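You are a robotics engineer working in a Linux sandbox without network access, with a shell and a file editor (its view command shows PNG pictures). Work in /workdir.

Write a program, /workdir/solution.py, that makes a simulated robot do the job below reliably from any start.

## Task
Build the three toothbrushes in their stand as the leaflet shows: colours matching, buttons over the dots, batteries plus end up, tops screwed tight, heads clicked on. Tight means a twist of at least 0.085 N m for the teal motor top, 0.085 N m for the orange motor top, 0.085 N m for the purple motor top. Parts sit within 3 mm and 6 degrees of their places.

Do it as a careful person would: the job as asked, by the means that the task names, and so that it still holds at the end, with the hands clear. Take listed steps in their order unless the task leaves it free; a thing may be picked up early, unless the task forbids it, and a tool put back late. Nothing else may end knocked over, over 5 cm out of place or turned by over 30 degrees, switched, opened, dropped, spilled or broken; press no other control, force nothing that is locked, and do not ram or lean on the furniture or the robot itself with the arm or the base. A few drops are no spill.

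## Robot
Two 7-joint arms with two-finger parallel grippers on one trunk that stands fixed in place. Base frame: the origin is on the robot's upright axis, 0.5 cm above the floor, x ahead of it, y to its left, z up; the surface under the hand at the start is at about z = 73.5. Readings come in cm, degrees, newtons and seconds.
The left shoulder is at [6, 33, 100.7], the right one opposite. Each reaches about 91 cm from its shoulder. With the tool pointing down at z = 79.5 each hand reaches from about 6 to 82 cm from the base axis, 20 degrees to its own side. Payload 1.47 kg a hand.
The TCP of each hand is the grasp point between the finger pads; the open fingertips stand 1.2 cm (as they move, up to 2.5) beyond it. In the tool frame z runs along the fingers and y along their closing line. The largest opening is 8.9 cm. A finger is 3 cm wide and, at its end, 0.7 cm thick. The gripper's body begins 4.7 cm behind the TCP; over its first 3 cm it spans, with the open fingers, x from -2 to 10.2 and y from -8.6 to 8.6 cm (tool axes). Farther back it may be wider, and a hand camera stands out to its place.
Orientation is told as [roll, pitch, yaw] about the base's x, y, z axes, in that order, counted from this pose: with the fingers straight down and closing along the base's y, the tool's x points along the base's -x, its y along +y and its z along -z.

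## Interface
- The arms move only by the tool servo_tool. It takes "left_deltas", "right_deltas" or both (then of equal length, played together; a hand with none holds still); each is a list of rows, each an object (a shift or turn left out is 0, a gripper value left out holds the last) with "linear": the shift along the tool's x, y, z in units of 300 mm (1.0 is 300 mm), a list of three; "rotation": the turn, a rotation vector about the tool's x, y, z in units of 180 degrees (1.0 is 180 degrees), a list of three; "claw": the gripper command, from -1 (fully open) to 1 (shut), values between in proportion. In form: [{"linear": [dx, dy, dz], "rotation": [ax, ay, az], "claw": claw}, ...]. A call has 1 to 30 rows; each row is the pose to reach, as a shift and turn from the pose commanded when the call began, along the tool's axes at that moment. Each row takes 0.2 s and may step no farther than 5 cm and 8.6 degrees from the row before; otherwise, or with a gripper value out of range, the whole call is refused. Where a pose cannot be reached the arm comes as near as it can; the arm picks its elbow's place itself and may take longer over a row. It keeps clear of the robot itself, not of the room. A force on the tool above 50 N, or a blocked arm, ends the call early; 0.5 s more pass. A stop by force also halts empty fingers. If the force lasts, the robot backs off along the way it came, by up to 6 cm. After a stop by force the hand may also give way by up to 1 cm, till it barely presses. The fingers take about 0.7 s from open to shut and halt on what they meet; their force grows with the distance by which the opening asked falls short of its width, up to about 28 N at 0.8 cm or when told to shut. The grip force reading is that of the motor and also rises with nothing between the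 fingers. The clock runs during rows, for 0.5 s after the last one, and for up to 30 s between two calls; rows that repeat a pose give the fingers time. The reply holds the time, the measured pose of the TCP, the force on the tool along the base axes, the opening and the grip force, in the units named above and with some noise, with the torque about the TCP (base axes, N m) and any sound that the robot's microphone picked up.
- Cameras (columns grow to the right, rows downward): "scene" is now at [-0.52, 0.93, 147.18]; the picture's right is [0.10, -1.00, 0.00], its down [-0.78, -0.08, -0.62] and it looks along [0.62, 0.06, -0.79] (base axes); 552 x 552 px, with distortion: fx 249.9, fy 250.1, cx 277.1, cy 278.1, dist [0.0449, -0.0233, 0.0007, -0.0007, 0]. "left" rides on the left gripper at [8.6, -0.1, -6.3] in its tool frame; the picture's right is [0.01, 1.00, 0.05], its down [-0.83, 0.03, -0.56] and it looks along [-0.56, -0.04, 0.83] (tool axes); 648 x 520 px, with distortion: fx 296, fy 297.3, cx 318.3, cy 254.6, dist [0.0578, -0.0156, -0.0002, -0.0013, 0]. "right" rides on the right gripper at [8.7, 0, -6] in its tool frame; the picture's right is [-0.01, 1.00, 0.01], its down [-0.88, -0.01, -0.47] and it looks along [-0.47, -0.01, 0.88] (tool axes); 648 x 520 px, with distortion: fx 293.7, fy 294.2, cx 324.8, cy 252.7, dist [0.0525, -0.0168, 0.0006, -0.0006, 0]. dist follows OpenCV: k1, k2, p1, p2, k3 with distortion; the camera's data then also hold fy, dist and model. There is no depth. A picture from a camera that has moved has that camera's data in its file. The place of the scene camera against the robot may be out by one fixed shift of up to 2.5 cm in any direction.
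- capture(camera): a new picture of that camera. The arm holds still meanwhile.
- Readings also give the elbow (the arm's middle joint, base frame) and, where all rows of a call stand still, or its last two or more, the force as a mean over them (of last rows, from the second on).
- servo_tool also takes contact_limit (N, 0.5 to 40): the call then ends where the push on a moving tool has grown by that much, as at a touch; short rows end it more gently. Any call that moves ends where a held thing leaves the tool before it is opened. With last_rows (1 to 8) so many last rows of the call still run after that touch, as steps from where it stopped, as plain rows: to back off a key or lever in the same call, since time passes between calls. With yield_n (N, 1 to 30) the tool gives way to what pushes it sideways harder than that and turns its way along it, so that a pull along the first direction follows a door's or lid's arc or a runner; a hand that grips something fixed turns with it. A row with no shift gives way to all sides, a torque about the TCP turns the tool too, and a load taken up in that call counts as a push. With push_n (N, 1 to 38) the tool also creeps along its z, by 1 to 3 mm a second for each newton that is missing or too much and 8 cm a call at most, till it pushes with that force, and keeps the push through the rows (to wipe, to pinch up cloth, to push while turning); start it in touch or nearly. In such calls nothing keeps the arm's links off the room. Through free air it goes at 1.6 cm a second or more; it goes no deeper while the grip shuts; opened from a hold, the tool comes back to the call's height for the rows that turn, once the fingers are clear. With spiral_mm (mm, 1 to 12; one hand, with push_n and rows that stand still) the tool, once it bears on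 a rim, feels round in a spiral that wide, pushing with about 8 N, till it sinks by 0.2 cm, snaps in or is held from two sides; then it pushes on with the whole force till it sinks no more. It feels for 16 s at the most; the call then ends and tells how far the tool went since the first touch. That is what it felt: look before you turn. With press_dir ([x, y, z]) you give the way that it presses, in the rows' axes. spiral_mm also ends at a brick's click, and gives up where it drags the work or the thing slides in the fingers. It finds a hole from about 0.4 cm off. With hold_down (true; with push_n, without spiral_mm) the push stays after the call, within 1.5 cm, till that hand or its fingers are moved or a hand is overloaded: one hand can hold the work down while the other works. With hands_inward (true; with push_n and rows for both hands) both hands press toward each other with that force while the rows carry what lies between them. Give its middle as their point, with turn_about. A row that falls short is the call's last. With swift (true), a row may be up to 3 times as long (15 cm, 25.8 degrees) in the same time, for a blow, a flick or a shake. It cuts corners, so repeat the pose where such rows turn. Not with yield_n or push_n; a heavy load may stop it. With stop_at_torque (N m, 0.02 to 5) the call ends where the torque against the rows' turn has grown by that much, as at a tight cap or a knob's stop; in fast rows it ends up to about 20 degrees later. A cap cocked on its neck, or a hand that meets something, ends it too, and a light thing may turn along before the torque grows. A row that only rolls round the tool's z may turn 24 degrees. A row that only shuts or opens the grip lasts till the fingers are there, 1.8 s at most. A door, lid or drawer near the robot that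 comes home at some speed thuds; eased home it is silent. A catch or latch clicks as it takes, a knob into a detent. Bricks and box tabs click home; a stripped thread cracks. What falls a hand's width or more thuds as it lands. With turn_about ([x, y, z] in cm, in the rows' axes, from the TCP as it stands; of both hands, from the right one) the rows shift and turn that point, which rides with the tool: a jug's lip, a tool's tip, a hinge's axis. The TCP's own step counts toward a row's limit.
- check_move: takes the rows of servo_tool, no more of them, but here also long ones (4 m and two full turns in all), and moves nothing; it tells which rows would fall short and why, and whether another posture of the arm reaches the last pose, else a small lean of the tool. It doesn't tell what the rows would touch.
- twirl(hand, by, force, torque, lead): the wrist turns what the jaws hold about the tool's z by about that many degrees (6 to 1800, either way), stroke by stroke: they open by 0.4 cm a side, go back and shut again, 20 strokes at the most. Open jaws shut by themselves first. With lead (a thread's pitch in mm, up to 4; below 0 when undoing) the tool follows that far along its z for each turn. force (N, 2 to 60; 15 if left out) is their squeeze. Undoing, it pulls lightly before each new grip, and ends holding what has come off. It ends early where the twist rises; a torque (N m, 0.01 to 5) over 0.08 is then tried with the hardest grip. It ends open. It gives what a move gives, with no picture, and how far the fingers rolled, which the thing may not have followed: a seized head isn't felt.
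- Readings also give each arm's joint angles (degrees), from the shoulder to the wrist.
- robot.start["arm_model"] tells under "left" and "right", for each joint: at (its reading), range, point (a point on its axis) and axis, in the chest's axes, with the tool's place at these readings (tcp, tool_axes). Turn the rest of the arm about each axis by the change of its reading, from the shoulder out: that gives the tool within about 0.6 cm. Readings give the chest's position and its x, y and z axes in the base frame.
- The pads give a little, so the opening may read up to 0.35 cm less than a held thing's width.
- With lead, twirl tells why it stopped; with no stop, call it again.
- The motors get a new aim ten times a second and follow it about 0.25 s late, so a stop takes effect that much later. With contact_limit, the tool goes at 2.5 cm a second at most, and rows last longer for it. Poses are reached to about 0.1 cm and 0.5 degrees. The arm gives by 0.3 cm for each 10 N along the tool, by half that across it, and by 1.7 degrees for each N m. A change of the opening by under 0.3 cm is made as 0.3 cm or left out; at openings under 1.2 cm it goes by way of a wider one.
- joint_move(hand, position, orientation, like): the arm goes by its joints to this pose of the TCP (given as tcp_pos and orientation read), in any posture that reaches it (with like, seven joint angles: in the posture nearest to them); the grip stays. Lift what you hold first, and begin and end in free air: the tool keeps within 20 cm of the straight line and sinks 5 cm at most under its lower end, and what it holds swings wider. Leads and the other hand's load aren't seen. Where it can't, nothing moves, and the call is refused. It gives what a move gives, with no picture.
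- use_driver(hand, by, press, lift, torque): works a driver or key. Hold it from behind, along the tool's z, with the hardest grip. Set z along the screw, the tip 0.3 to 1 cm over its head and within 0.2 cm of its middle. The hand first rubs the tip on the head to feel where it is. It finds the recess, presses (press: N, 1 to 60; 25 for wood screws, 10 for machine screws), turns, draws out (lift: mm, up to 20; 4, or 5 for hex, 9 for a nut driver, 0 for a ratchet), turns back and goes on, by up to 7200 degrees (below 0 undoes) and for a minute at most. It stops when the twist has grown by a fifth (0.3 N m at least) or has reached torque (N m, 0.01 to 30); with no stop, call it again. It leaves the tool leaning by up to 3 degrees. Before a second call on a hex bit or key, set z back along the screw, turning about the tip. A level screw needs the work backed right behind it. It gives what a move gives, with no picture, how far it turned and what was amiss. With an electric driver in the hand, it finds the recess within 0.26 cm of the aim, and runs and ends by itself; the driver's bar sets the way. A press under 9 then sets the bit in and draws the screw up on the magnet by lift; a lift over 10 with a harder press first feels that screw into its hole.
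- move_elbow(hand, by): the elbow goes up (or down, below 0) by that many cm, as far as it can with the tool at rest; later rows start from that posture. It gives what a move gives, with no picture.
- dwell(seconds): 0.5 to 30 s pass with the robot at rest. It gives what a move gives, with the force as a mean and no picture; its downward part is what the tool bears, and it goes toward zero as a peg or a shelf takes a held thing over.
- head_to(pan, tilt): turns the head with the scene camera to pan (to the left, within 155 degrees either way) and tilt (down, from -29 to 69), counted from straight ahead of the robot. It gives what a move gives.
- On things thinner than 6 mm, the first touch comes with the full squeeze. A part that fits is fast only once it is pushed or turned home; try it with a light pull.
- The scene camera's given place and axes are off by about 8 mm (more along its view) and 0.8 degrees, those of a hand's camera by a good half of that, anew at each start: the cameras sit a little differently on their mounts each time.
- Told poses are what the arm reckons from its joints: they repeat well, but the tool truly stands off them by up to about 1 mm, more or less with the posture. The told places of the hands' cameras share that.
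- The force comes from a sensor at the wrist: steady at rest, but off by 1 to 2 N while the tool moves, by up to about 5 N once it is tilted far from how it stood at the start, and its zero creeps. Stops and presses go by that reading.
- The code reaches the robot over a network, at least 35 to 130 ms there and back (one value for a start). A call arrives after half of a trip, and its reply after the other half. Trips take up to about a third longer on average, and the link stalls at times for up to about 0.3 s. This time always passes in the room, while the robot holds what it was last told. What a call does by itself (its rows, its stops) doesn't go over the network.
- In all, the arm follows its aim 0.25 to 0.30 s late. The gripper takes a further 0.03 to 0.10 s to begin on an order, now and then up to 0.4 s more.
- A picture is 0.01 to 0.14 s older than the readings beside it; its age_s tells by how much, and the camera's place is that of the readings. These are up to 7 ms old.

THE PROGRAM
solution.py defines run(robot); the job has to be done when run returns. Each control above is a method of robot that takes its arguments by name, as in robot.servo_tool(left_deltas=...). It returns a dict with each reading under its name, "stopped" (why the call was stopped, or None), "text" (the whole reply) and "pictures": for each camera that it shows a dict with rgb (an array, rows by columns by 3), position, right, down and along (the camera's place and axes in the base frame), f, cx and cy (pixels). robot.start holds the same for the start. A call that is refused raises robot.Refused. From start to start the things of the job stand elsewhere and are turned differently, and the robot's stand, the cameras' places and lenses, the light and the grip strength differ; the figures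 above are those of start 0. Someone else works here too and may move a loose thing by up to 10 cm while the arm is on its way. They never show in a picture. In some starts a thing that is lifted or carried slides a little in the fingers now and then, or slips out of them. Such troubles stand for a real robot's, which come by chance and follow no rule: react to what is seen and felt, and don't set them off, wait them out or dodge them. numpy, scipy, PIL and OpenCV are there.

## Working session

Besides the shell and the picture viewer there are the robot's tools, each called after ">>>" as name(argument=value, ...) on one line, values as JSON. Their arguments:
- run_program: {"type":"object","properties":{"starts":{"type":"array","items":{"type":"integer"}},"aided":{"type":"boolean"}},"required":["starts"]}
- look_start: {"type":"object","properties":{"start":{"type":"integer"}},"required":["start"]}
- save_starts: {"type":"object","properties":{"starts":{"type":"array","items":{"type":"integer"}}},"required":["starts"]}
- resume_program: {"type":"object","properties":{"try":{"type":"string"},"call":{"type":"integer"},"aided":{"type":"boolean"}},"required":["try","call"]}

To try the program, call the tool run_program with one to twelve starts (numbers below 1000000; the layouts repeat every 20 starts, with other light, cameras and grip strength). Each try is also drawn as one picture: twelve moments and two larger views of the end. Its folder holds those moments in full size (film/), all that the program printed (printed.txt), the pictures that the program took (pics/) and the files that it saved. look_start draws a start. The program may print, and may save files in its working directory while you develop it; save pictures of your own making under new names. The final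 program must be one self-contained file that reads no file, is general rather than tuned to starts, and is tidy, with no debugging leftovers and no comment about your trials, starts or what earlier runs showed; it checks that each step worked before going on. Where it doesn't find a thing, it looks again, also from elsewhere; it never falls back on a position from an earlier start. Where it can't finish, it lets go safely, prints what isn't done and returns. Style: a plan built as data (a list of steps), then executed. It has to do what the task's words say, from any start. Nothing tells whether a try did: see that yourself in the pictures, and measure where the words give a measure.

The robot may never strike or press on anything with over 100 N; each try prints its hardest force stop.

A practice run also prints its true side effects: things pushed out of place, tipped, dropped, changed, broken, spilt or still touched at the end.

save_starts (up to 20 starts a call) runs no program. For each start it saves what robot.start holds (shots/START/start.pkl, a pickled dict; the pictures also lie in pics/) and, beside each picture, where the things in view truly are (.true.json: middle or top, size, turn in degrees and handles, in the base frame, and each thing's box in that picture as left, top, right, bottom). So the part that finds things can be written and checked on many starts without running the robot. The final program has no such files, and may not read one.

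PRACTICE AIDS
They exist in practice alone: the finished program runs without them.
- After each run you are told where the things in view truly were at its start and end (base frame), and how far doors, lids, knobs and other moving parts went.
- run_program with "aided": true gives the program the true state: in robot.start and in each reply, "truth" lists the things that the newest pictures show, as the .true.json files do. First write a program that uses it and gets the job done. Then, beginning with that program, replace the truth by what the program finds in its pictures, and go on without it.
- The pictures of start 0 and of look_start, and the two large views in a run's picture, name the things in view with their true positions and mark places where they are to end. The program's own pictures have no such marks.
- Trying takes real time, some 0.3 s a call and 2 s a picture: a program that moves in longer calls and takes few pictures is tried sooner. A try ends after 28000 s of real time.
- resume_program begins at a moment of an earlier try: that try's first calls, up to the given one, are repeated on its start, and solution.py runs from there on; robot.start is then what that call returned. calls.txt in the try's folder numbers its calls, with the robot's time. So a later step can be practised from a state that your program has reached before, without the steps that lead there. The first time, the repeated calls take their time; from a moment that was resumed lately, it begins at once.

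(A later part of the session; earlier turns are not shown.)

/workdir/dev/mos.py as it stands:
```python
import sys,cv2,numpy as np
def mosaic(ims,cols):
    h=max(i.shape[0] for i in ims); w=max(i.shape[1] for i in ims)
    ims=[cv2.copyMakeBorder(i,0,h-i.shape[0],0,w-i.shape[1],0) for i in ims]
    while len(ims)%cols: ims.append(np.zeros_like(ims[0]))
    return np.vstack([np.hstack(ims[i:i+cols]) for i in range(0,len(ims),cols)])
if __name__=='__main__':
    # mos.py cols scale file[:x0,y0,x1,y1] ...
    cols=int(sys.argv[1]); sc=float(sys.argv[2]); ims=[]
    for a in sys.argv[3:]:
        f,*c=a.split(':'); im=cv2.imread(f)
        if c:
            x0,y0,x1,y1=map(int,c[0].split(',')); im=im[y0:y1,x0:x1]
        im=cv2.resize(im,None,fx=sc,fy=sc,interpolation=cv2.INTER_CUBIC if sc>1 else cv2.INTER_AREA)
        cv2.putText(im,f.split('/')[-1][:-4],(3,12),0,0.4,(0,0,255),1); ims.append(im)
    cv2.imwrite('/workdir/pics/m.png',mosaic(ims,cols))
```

View /workdir/pics/m.png

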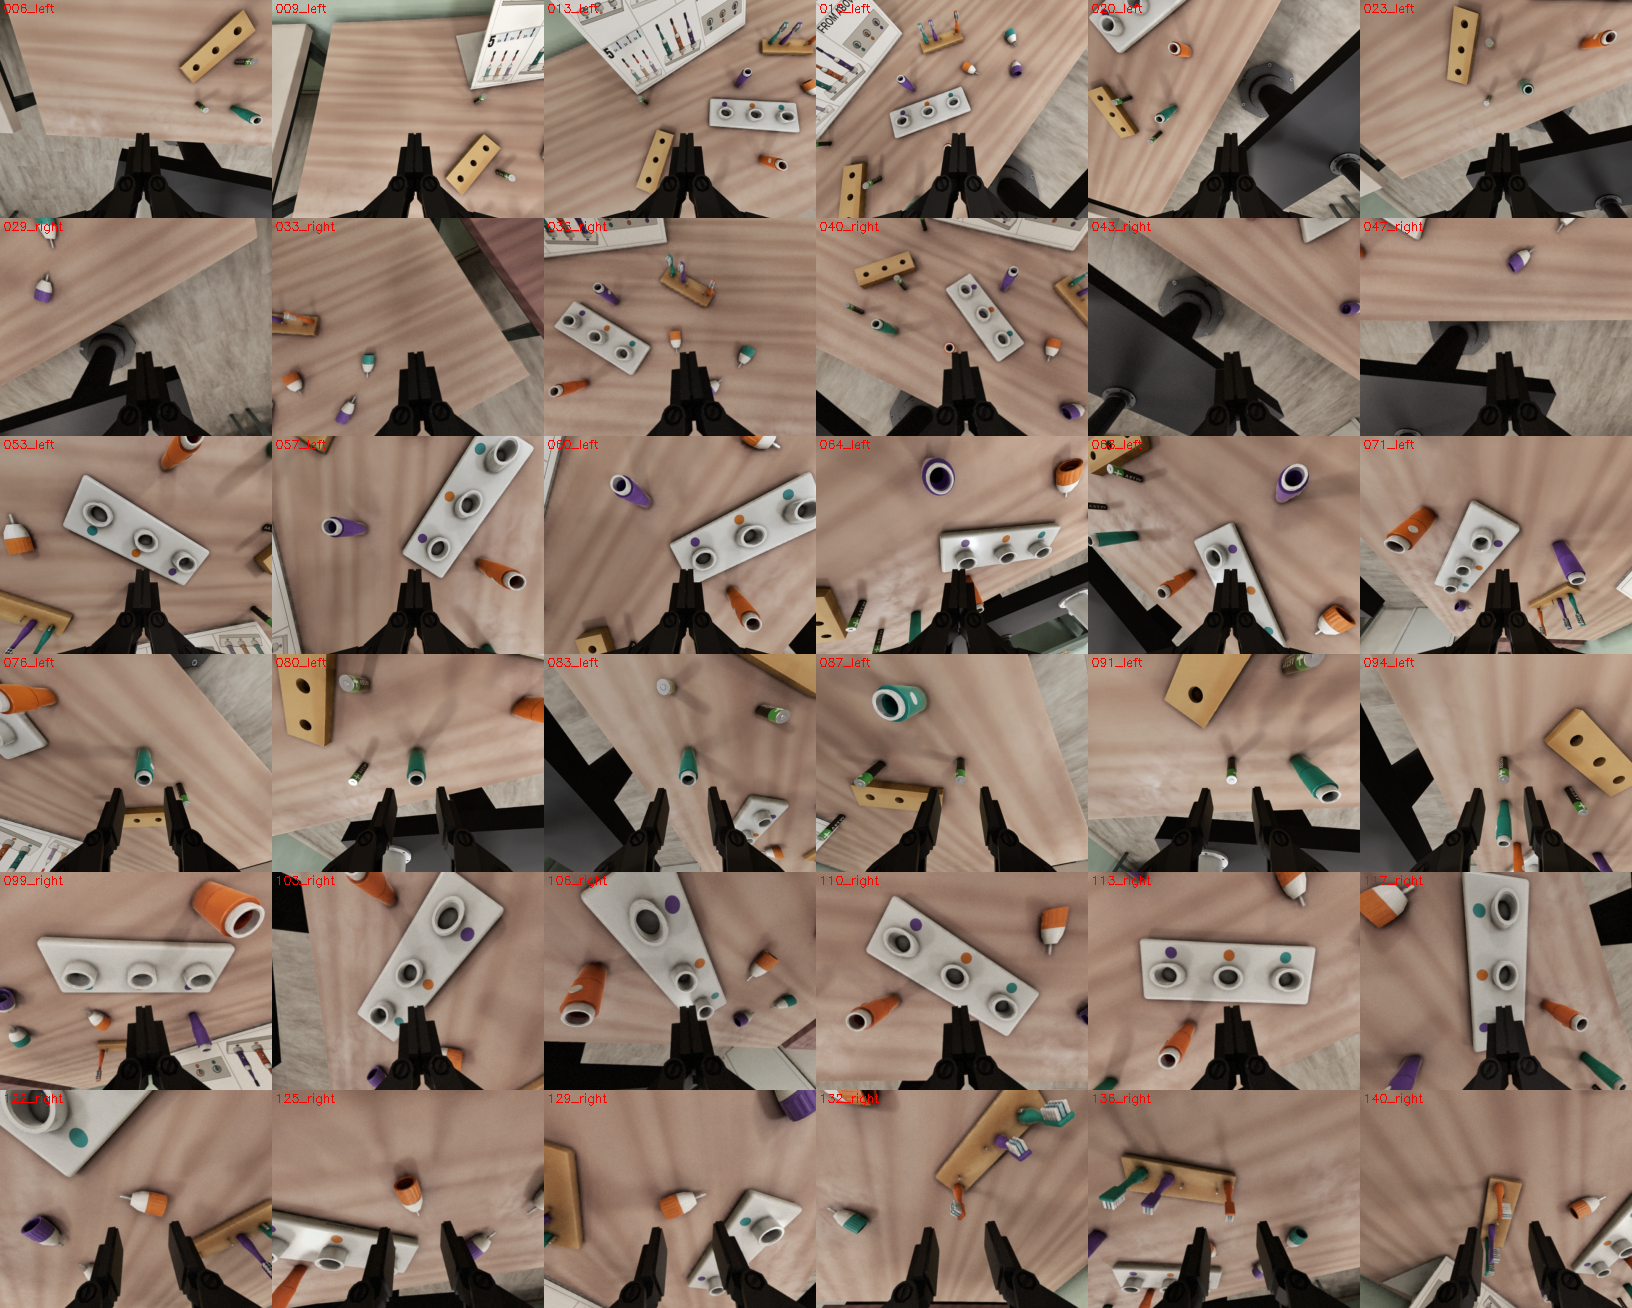

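```bash
cd /workdir; mkdir -p data; for i in 0 1 2 3 4 5 6 7 8 9; do ln -sfn ../runs/017_start$i data/$i; done; for i in 10 11 12 13 14 15 16 17 18; do ln -sfn ../runs/018_start$i data/$i; done; ln -sfn ../runs/016_start19 data/19
cat > dev/load.py <<'E'
import pickle,glob,cv2,numpy as np,sys
sys.path.insert(0,'/workdir/dev')
from mos import mosaic
np.set_printoptions(precision=2,suppress=True,linewidth=200)
def caps(run):
    """captures of a run: dict(side,tag,pic,state,truth,call)"""
    d=run if isinstance(run,str) else f'/workdir/data/{run}'
    L=pickle.load(open(d+'/log.pkl','rb')); F=sorted((f for f in glob.glob(d+'/pics/*.png') if '/000_' not in f),key=lambda f:int(f.split('/')[-1].split('_')[0]))
    st={}; out=[]
    for i,(n,k,r) in enumerate(L):
        st.update(r)
        if n=='capture':
            f=F[len(out)]; assert k['camera'] in f
            p=dict(r['pictures'][k['camera']]); p['rgb']=cv2.imread(f)[...,::-1].copy()
            out.append(dict(side=k['camera'],tag=k.get('tag'),pic=p,state=dict(st),truth=r.get('truth'),call=i,file=f))
    return out
def save(ims,cols,name='m'): cv2.imwrite(f'/workdir/pics/{name}.png',mosaic([np.ascontiguousarray(i[...,::-1]) for i in ims],cols))
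E
cat > /tmp/a.py <<'E'
import sys; sys.path.insert(0,'/workdir/dev')
from load import *
ims=[]
for s in range(20):
    C=caps(s); c=C[3] if s%2 else C[8]
    ims.append(cv2.resize(c['pic']['rgb'],None,fx=.55,fy=.55,interpolation=cv2.INTER_AREA))
    if s==0: print(c['truth'][:3], c['pic'].keys())
save(ims,5)
E
python3 /tmp/a.py
```

```text
[{'name': 'toothbrush stand', 'centre': [58.6, 8.7, 75.3], 'size': [22.4, 7.8, 3.5], 'yaw': -81.0, 'tilt': 0, 'foot_top_z': [73.5, 77.0]}, {'name': 'teal toothbrush handle', 'centre': [43.6, 8.9, 77.1], 'size': [2.4, 2.4, 7.2], 'yaw': 4.0, 'tilt': 0, 'foot_top_z': [73.5, 80.7]}, {'name': 'toothbrush battery', 'centre': [61.6, 34.9, 76.0], 'size': [1.4, 1.4, 4.9], 'yaw': -151.0, 'tilt': 0, 'foot_top_z': [73.5, 78.4]}] dict_keys(['position', 'right', 'down', 'along', 'f', 'cx', 'cy', 'fy', 'dist', 'model', 'age_s', 'rgb'])
```

View /workdir/pics/m.png

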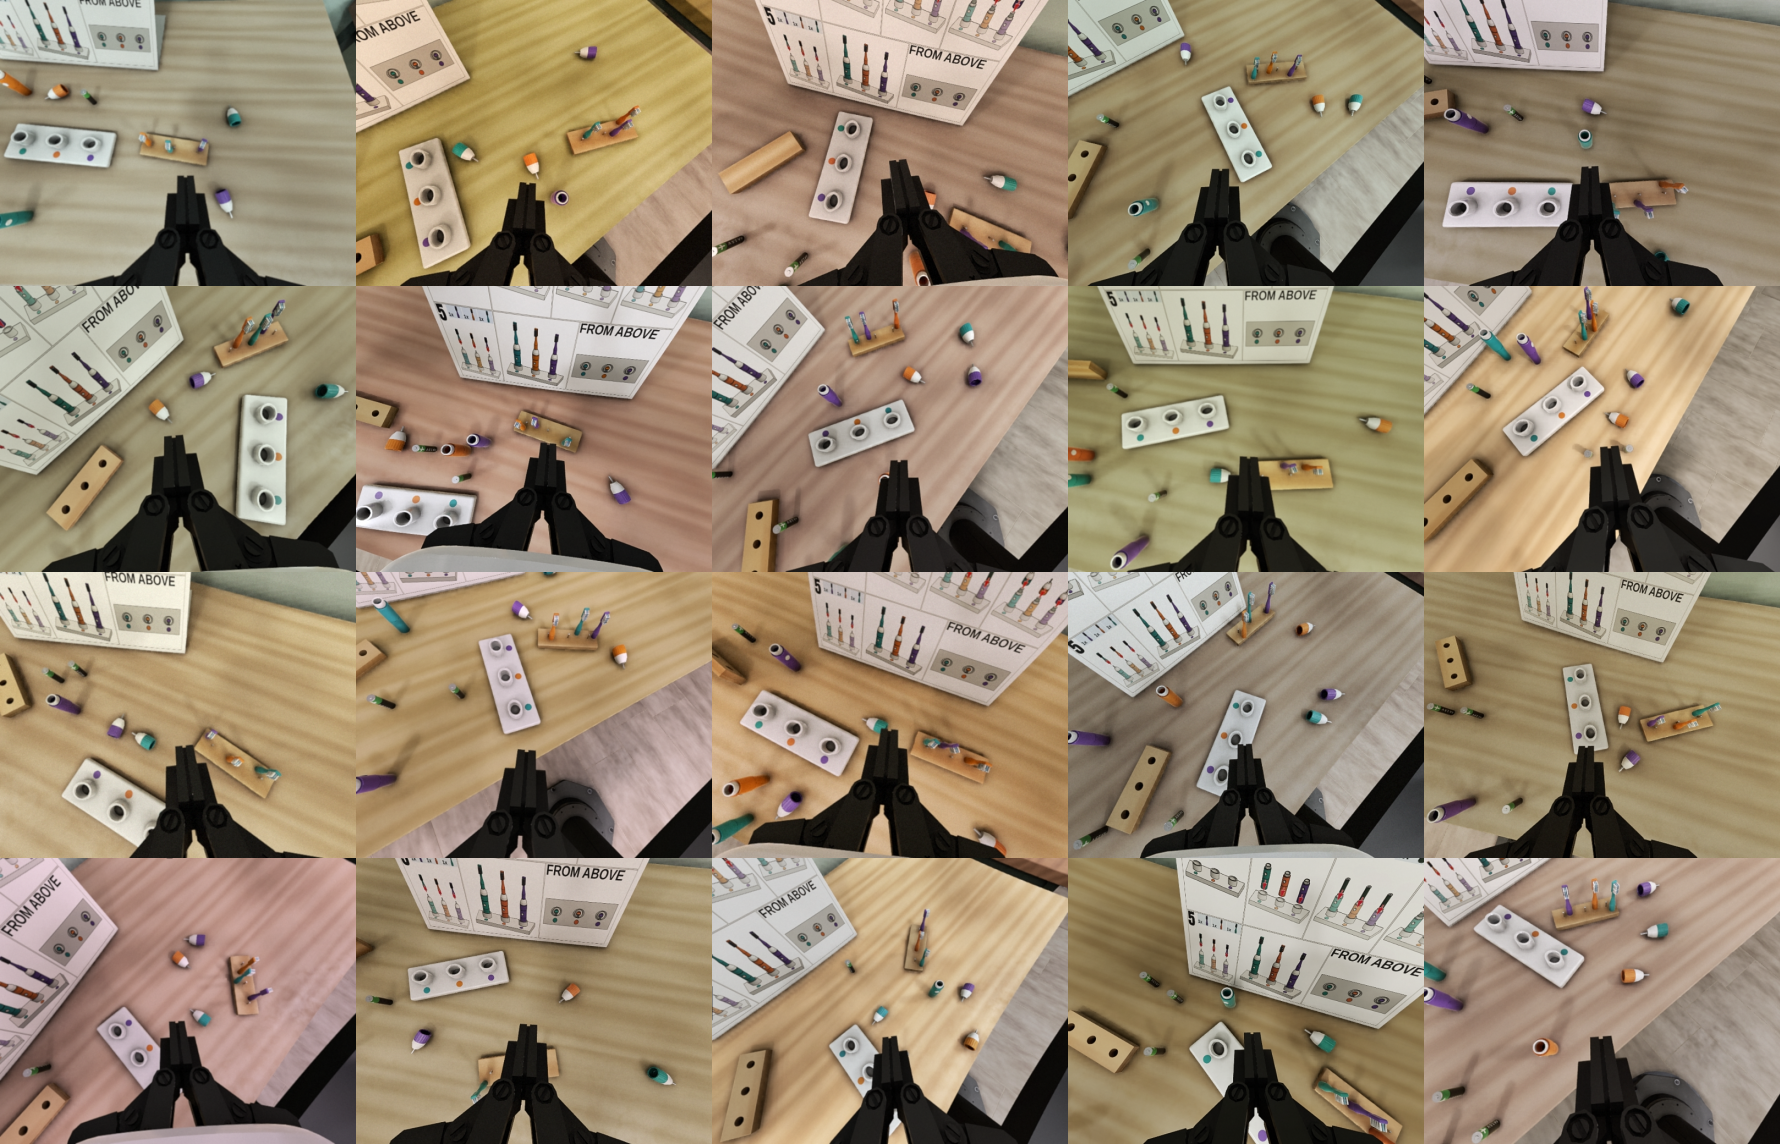

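```bash
cd /workdir; cat > /tmp/a.py <<'E'
import sys; sys.path.insert(0,'/workdir/dev')
from load import *
ims=[]
for s in range(20):
    C=[c for c in caps(s) if c['side']=='right' and c['tag']!='survey']
    P=np.vstack([cv2.GaussianBlur(c['pic']['rgb'].astype(np.float32),(0,0),.7).reshape(-1,3) for c in C]); P=P[P.max(1)>50]
    L=np.log(P+10); u=L[:,0]-L[:,1]; v=L[:,2]-L[:,1]
    k=130; x=np.clip((u+1.4)*k,0,2.8*k-1).astype(int); y=np.clip((1.2-v)*k,0,2.6*k-1).astype(int)
    W=int(2.8*k);H=int(2.6*k)
    n=np.bincount(y*W+x,minlength=W*H); col=np.stack([np.bincount(y*W+x,P[:,i]/P.max(1),W*H) for i in range(3)],1)/np.maximum(n,1)[:,None]
    im=(col*np.clip(np.log(n+1)/np.log(300),0,1)[:,None]*255).reshape(H,W,3).astype(np.uint8)
    for a in np.arange(-1,1.1,.5):
        for b in np.arange(-1,1.1,.5): cv2.circle(im,(int((a+1.4)*k),int((1.2-b)*k)),1,(0,80,255),-1)
    cv2.putText(im,str(s),(4,16),0,.5,(255,255,255)); ims.append(im)
save(ims,5)
E
python3 /tmp/a.py
```

```text
(no output)
```

View /workdir/pics/m.png

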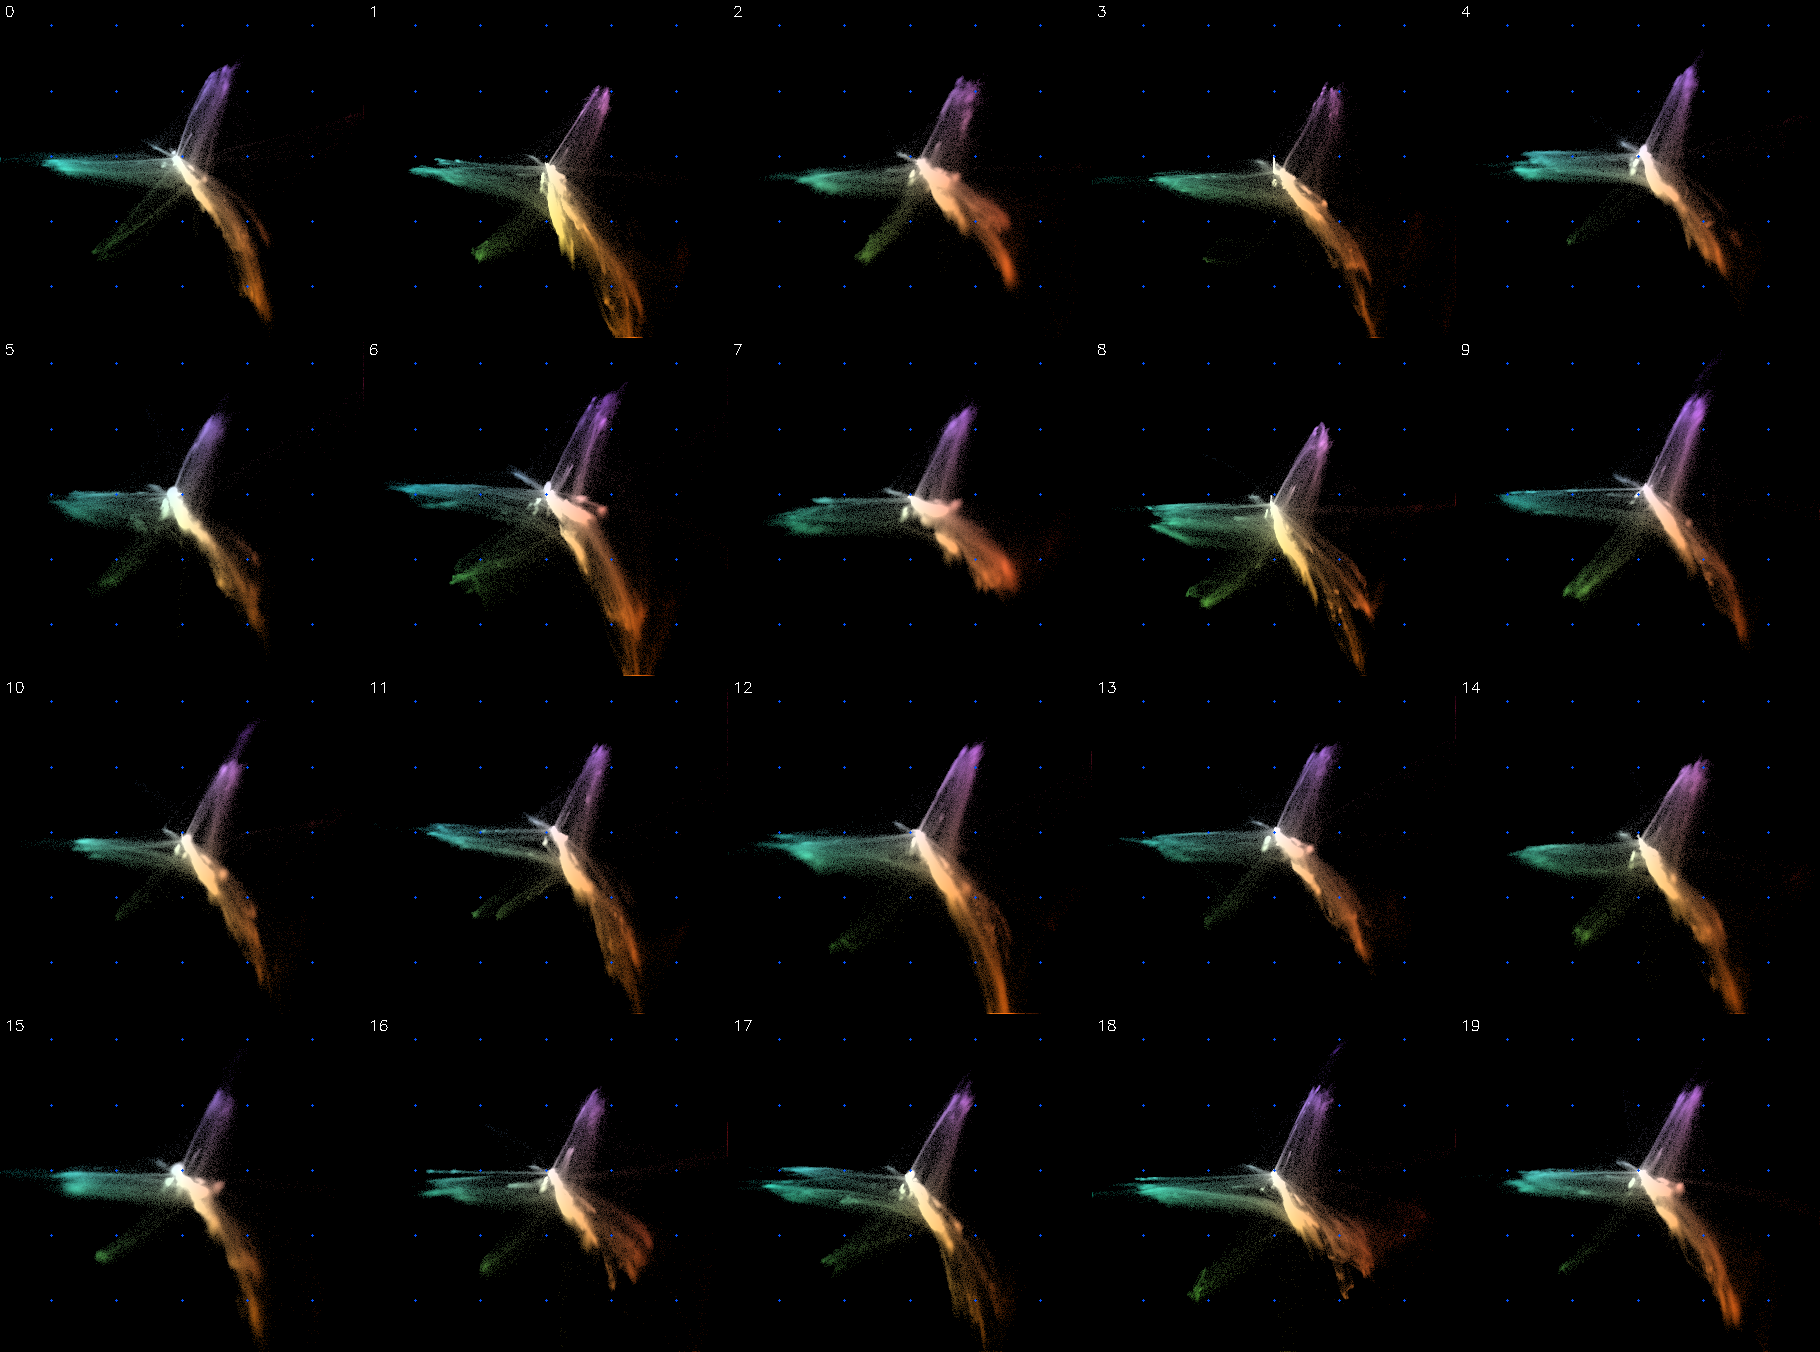

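```bash
cd /workdir; cat > /tmp/a.py <<'E'
import sys; sys.path.insert(0,'/workdir/dev')
from load import *
ims=[]
for s in range(20):
    C=[c for c in caps(s) if c['side']=='right']
    P=np.vstack([cv2.GaussianBlur(c['pic']['rgb'].astype(np.float32),(0,0),.7).reshape(-1,3) for c in C]); P=P[(P[:,0]>P[:,1]-5)&(P[:,1]>P[:,2]-5)]
    x=np.clip((P[:,0]-P[:,1]+10)*3,0,359).astype(int); y=np.clip((255-P[:,0])*1.3,0,334).astype(int)
    W=360;H=335
    n=np.bincount(y*W+x,minlength=W*H); col=np.stack([np.bincount(y*W+x,P[:,i]/(P.max(1)+1e-3),W*H) for i in range(3)],1)/np.maximum(n,1)[:,None]
    im=(col*np.clip(np.log(n+1)/np.log(100),0,1)[:,None]*255).reshape(H,W,3).astype(np.uint8)
    for a in range(0,101,20):
        for b in range(0,251,50): cv2.circle(im,(int((a+10)*3),int((255-b)*1.3)),1,(0,80,255),-1)
    cv2.putText(im,str(s),(4,16),0,.5,(255,255,255)); ims.append(im)
save(ims,5)
E
python3 /tmp/a.py
```

```text
(no output)
```

View /workdir/pics/m.png

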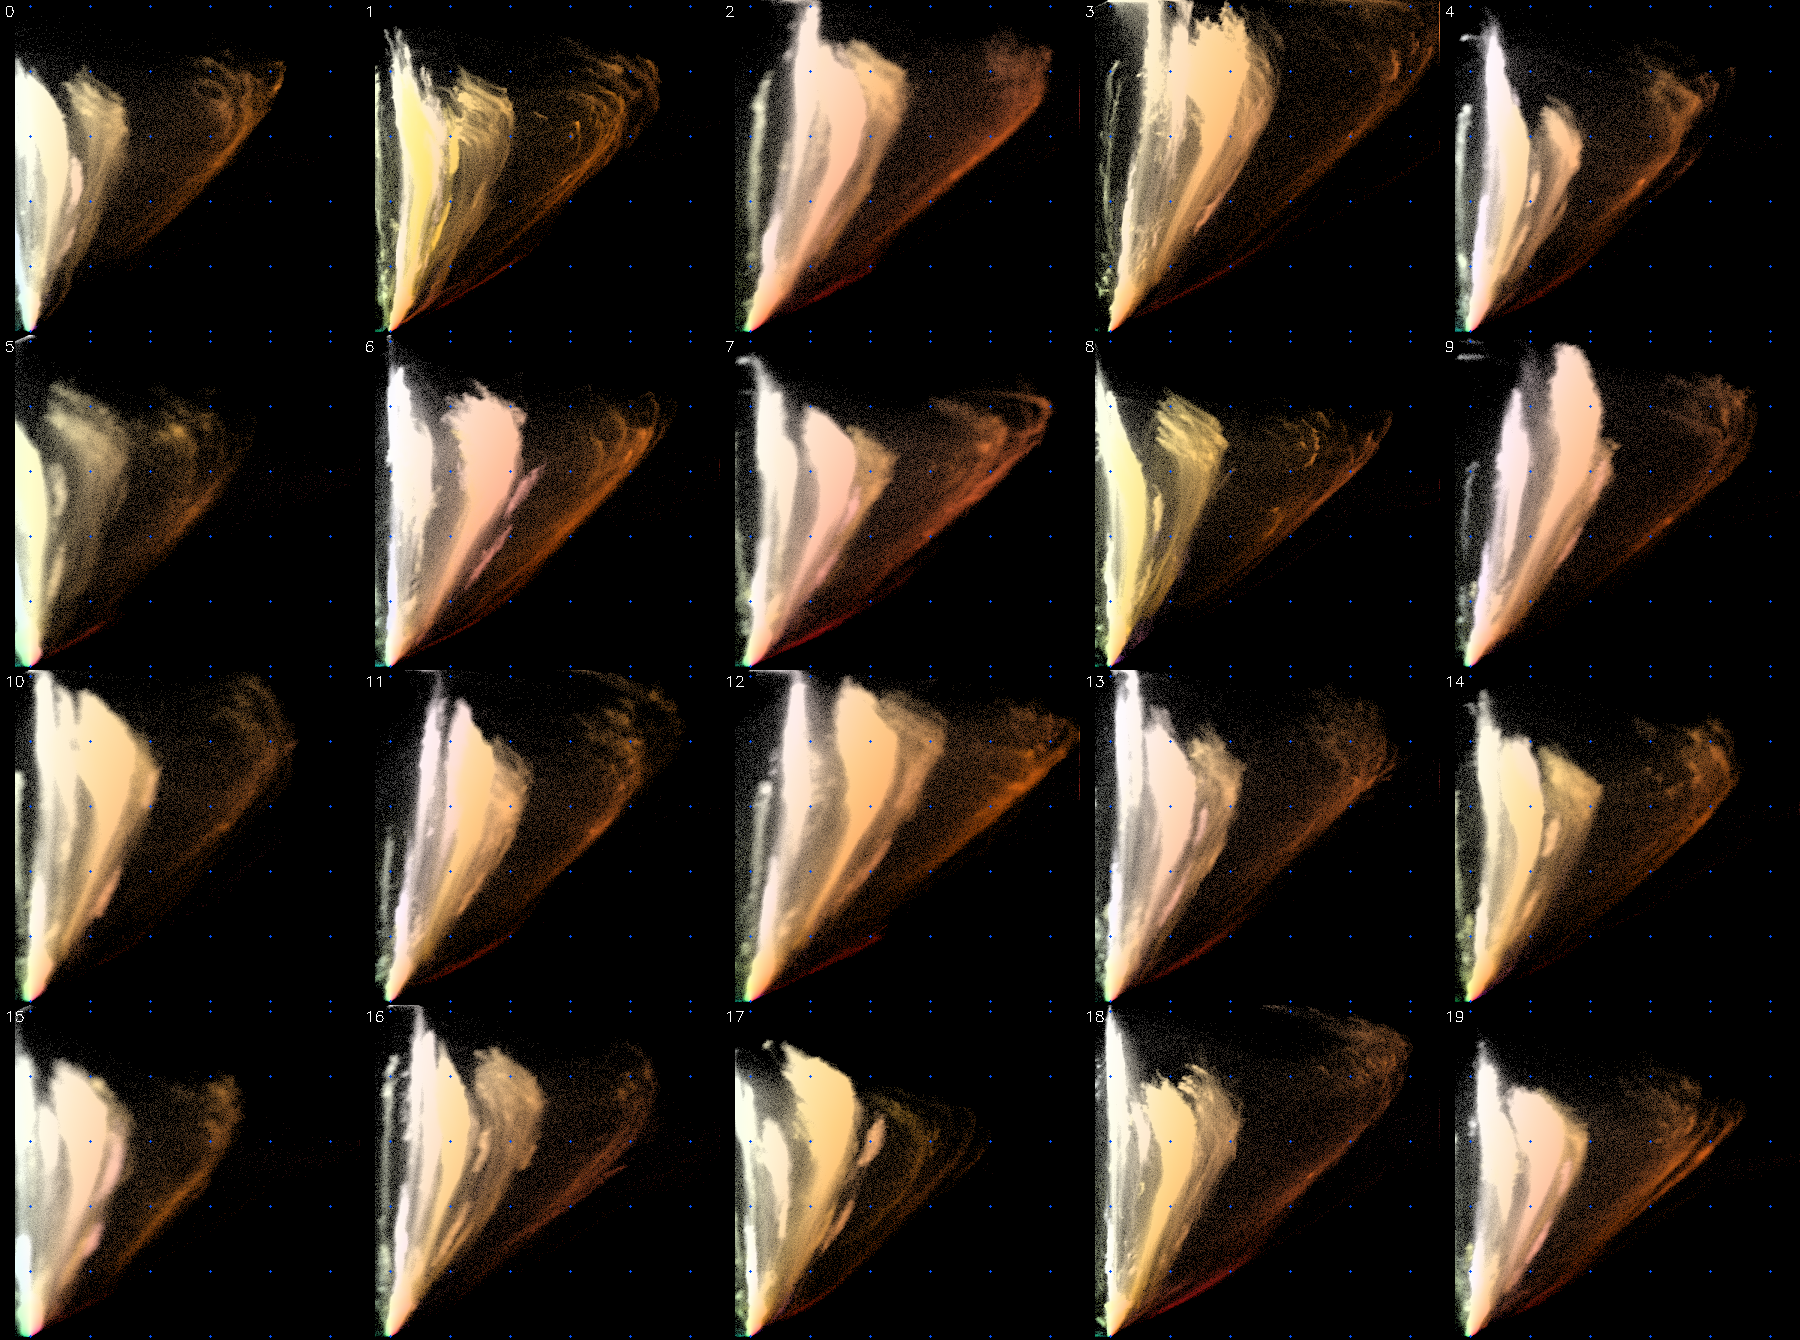

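```bash
cd /workdir; cat > /tmp/a.py <<'E'
import sys; sys.path.insert(0,'/workdir/dev')
from load import *
def hues(rgb):
    x=cv2.GaussianBlur(rgb.astype(np.float32),(0,0),.7); r,g,b=cv2.split(x); n=np.minimum(x.max(2)+40,200)
    return np.stack([np.minimum(g,b)-r,np.minimum(r-g,r-b),b-g-np.maximum(g-r,0),g-np.maximum(r,b)-np.maximum(b-r,0)])/n
for s in range(20):
  C0=caps(s)
  for side in('left','right'):
    C=[c for c in C0 if c['side']==side and c['tag']=='survey']
    H=np.hstack([hues(c['pic']['rgb']).reshape(4,-1) for c in C])
    P=np.percentile(H,[90,97,99,99.99],axis=1).T
    print(s,side[0],*[(p*100).round().astype(int) for p in P],sep='\t')
E
python3 /tmp/a.py
```

```text
0	l	[ 7  8 12 50]	[ 1  4  8 34]	[-3 -1  0 38]	[ 2  3  3 22]
0	r	[ 2  5  5 48]	[ 5 10 12 40]	[-3 -1  0 41]	[ 1  2  3 24]
1	l	[-16 -13  -9  39]	[15 19 26 62]	[-8 -5 -3 35]	[-8 -6 -3 27]
1	r	[-10  -7  -6  40]	[ 9 13 17 44]	[-6 -4 -3 33]	[-3 -2  2 19]
2	l	[-4 -1  0 40]	[ 9 11 13 46]	[-5 -3  0 35]	[ 2  4  9 33]
2	r	[-10  -7  -4  32]	[18 19 24 50]	[-4 -2  0 33]	[-6 -3 -1 16]
3	l	[ 0  3  3 47]	[ 9 10 12 38]	[-5 -3 -2 36]	[ 2  5  6 32]
3	r	[-12 -10  -6  35]	[20 21 25 56]	[-8 -6 -3 33]	[-5 -3 -1 20]
4	l	[-4 -2 -1 46]	[11 14 21 52]	[ 2  6  7 45]	[-3 -1  2 32]
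4	r	[-3 -2  0 43]	[10 15 19 43]	[ 1  4  5 37]	[-3 -1  1 18]
5	l	[-3  0  0 34]	[ 5 10 15 40]	[-5 -2 -1 30]	[ 2  3  6 21]
5	r	[ 5  8  9 44]	[ 1  6 12 48]	[-6 -2  0 36]	[ 4  5  7 20]
6	l	[ 3  5  7 49]	[14 16 17 40]	[-4 -1  1 37]	[ 3  5  6 30]
6	r	[-1  0  1 50]	[19 20 25 42]	[ 1  4  5 41]	[-1  0  1 29]
7	l	[-4 -1 -1 43]	[16 17 20 49]	[-2  1  2 40]	[-2  0  5 26]
7	r	[-6 -3 -2 38]	[16 18 22 45]	[-3  0  1 36]	[-3 -1  0 13]
8	l	[-12 -10  -7  40]	[11 13 22 50]	[-7 -5 -4 28]	[-5 -1  0 20]
8	r	[-7 -5 -3 40]	[ 5 11 17 43]	[-7 -5 -3 31]	[ 0  1  2 20]
9	l	[-4 -2 -1 53]	[17 18 19 45]	[-3  0  1 39]	[-2  0  4 28]
9	r	[-5 -3 -1 53]	[19 21 24 46]	[ 1  5  6 43]	[-4 -2  0 25]
10	l	[-8 -6 -4 41]	[14 16 17 48]	[-6 -4 -3 33]	[-2 -1  0 23]
10	r	[-7 -5 -3 39]	[14 16 20 42]	[-5 -3 -1 33]	[-2  2  3 19]
11	l	[-5 -3 -3 44]	[15 16 17 43]	[ 0  3  4 39]	[-4 -2  0 20]
11	r	[-6 -3 -2 46]	[15 17 21 47]	[ 0  2  3 40]	[-4 -2  0 25]
12	l	[-11  -9  -7  38]	[20 22 27 50]	[-9 -5 -4 34]	[-3  0  1 23]
12	r	[-9 -6 -3 44]	[22 25 29 53]	[-3 -1  0 38]	[-5 -2  0 20]
13	l	[ 1  2  3 40]	[ 9 10 12 36]	[-2  0  2 36]	[ 1  3  5 28]
13	r	[-3 -1  0 44]	[12 14 19 47]	[ 0  2  3 39]	[-2  0  1 17]
14	l	[-6 -5 -4 38]	[14 15 18 45]	[-1  1  1 35]	[-5  1  2 24]
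14	r	[-11  -8  -5  36]	[11 14 17 42]	[-7 -5 -2 31]	[-3 -2  2 17]
15	l	[-4 -1  0 43]	[20 21 22 44]	[ 4  6  6 38]	[-4 -1  1 20]
15	r	[ 0  3  4 46]	[11 16 18 38]	[-4  0  2 37]	[ 2  7  8 13]
16	l	[ 2  4  5 42]	[ 5  7 16 36]	[-4 -1  0 36]	[ 2  4  5 20]
16	r	[-7 -3 -2 39]	[12 17 23 44]	[-3  0  1 36]	[-3 -2  0 15]
17	l	[-1  0  1 41]	[16 17 18 41]	[-1  2  3 33]	[ 0  4  5 22]
17	r	[-4 -2 -1 46]	[15 17 22 42]	[-4 -1 -1 33]	[ 0  4  5 30]
18	l	[-8 -6 -4 37]	[19 21 25 52]	[-4 -1  0 39]	[-4 -1  0 27]
18	r	[-4 -1  0 48]	[13 14 18 58]	[-3 -2 -1 38]	[ 0  1  6 28]
19	l	[-4 -2 -1 46]	[13 14 16 45]	[-1  2  3 39]	[-3 -2 -1 32]
19	r	[-5 -2 -1 47]	[14 16 20 44]	[-2  1  2 39]	[-2 -1  1 23]
```

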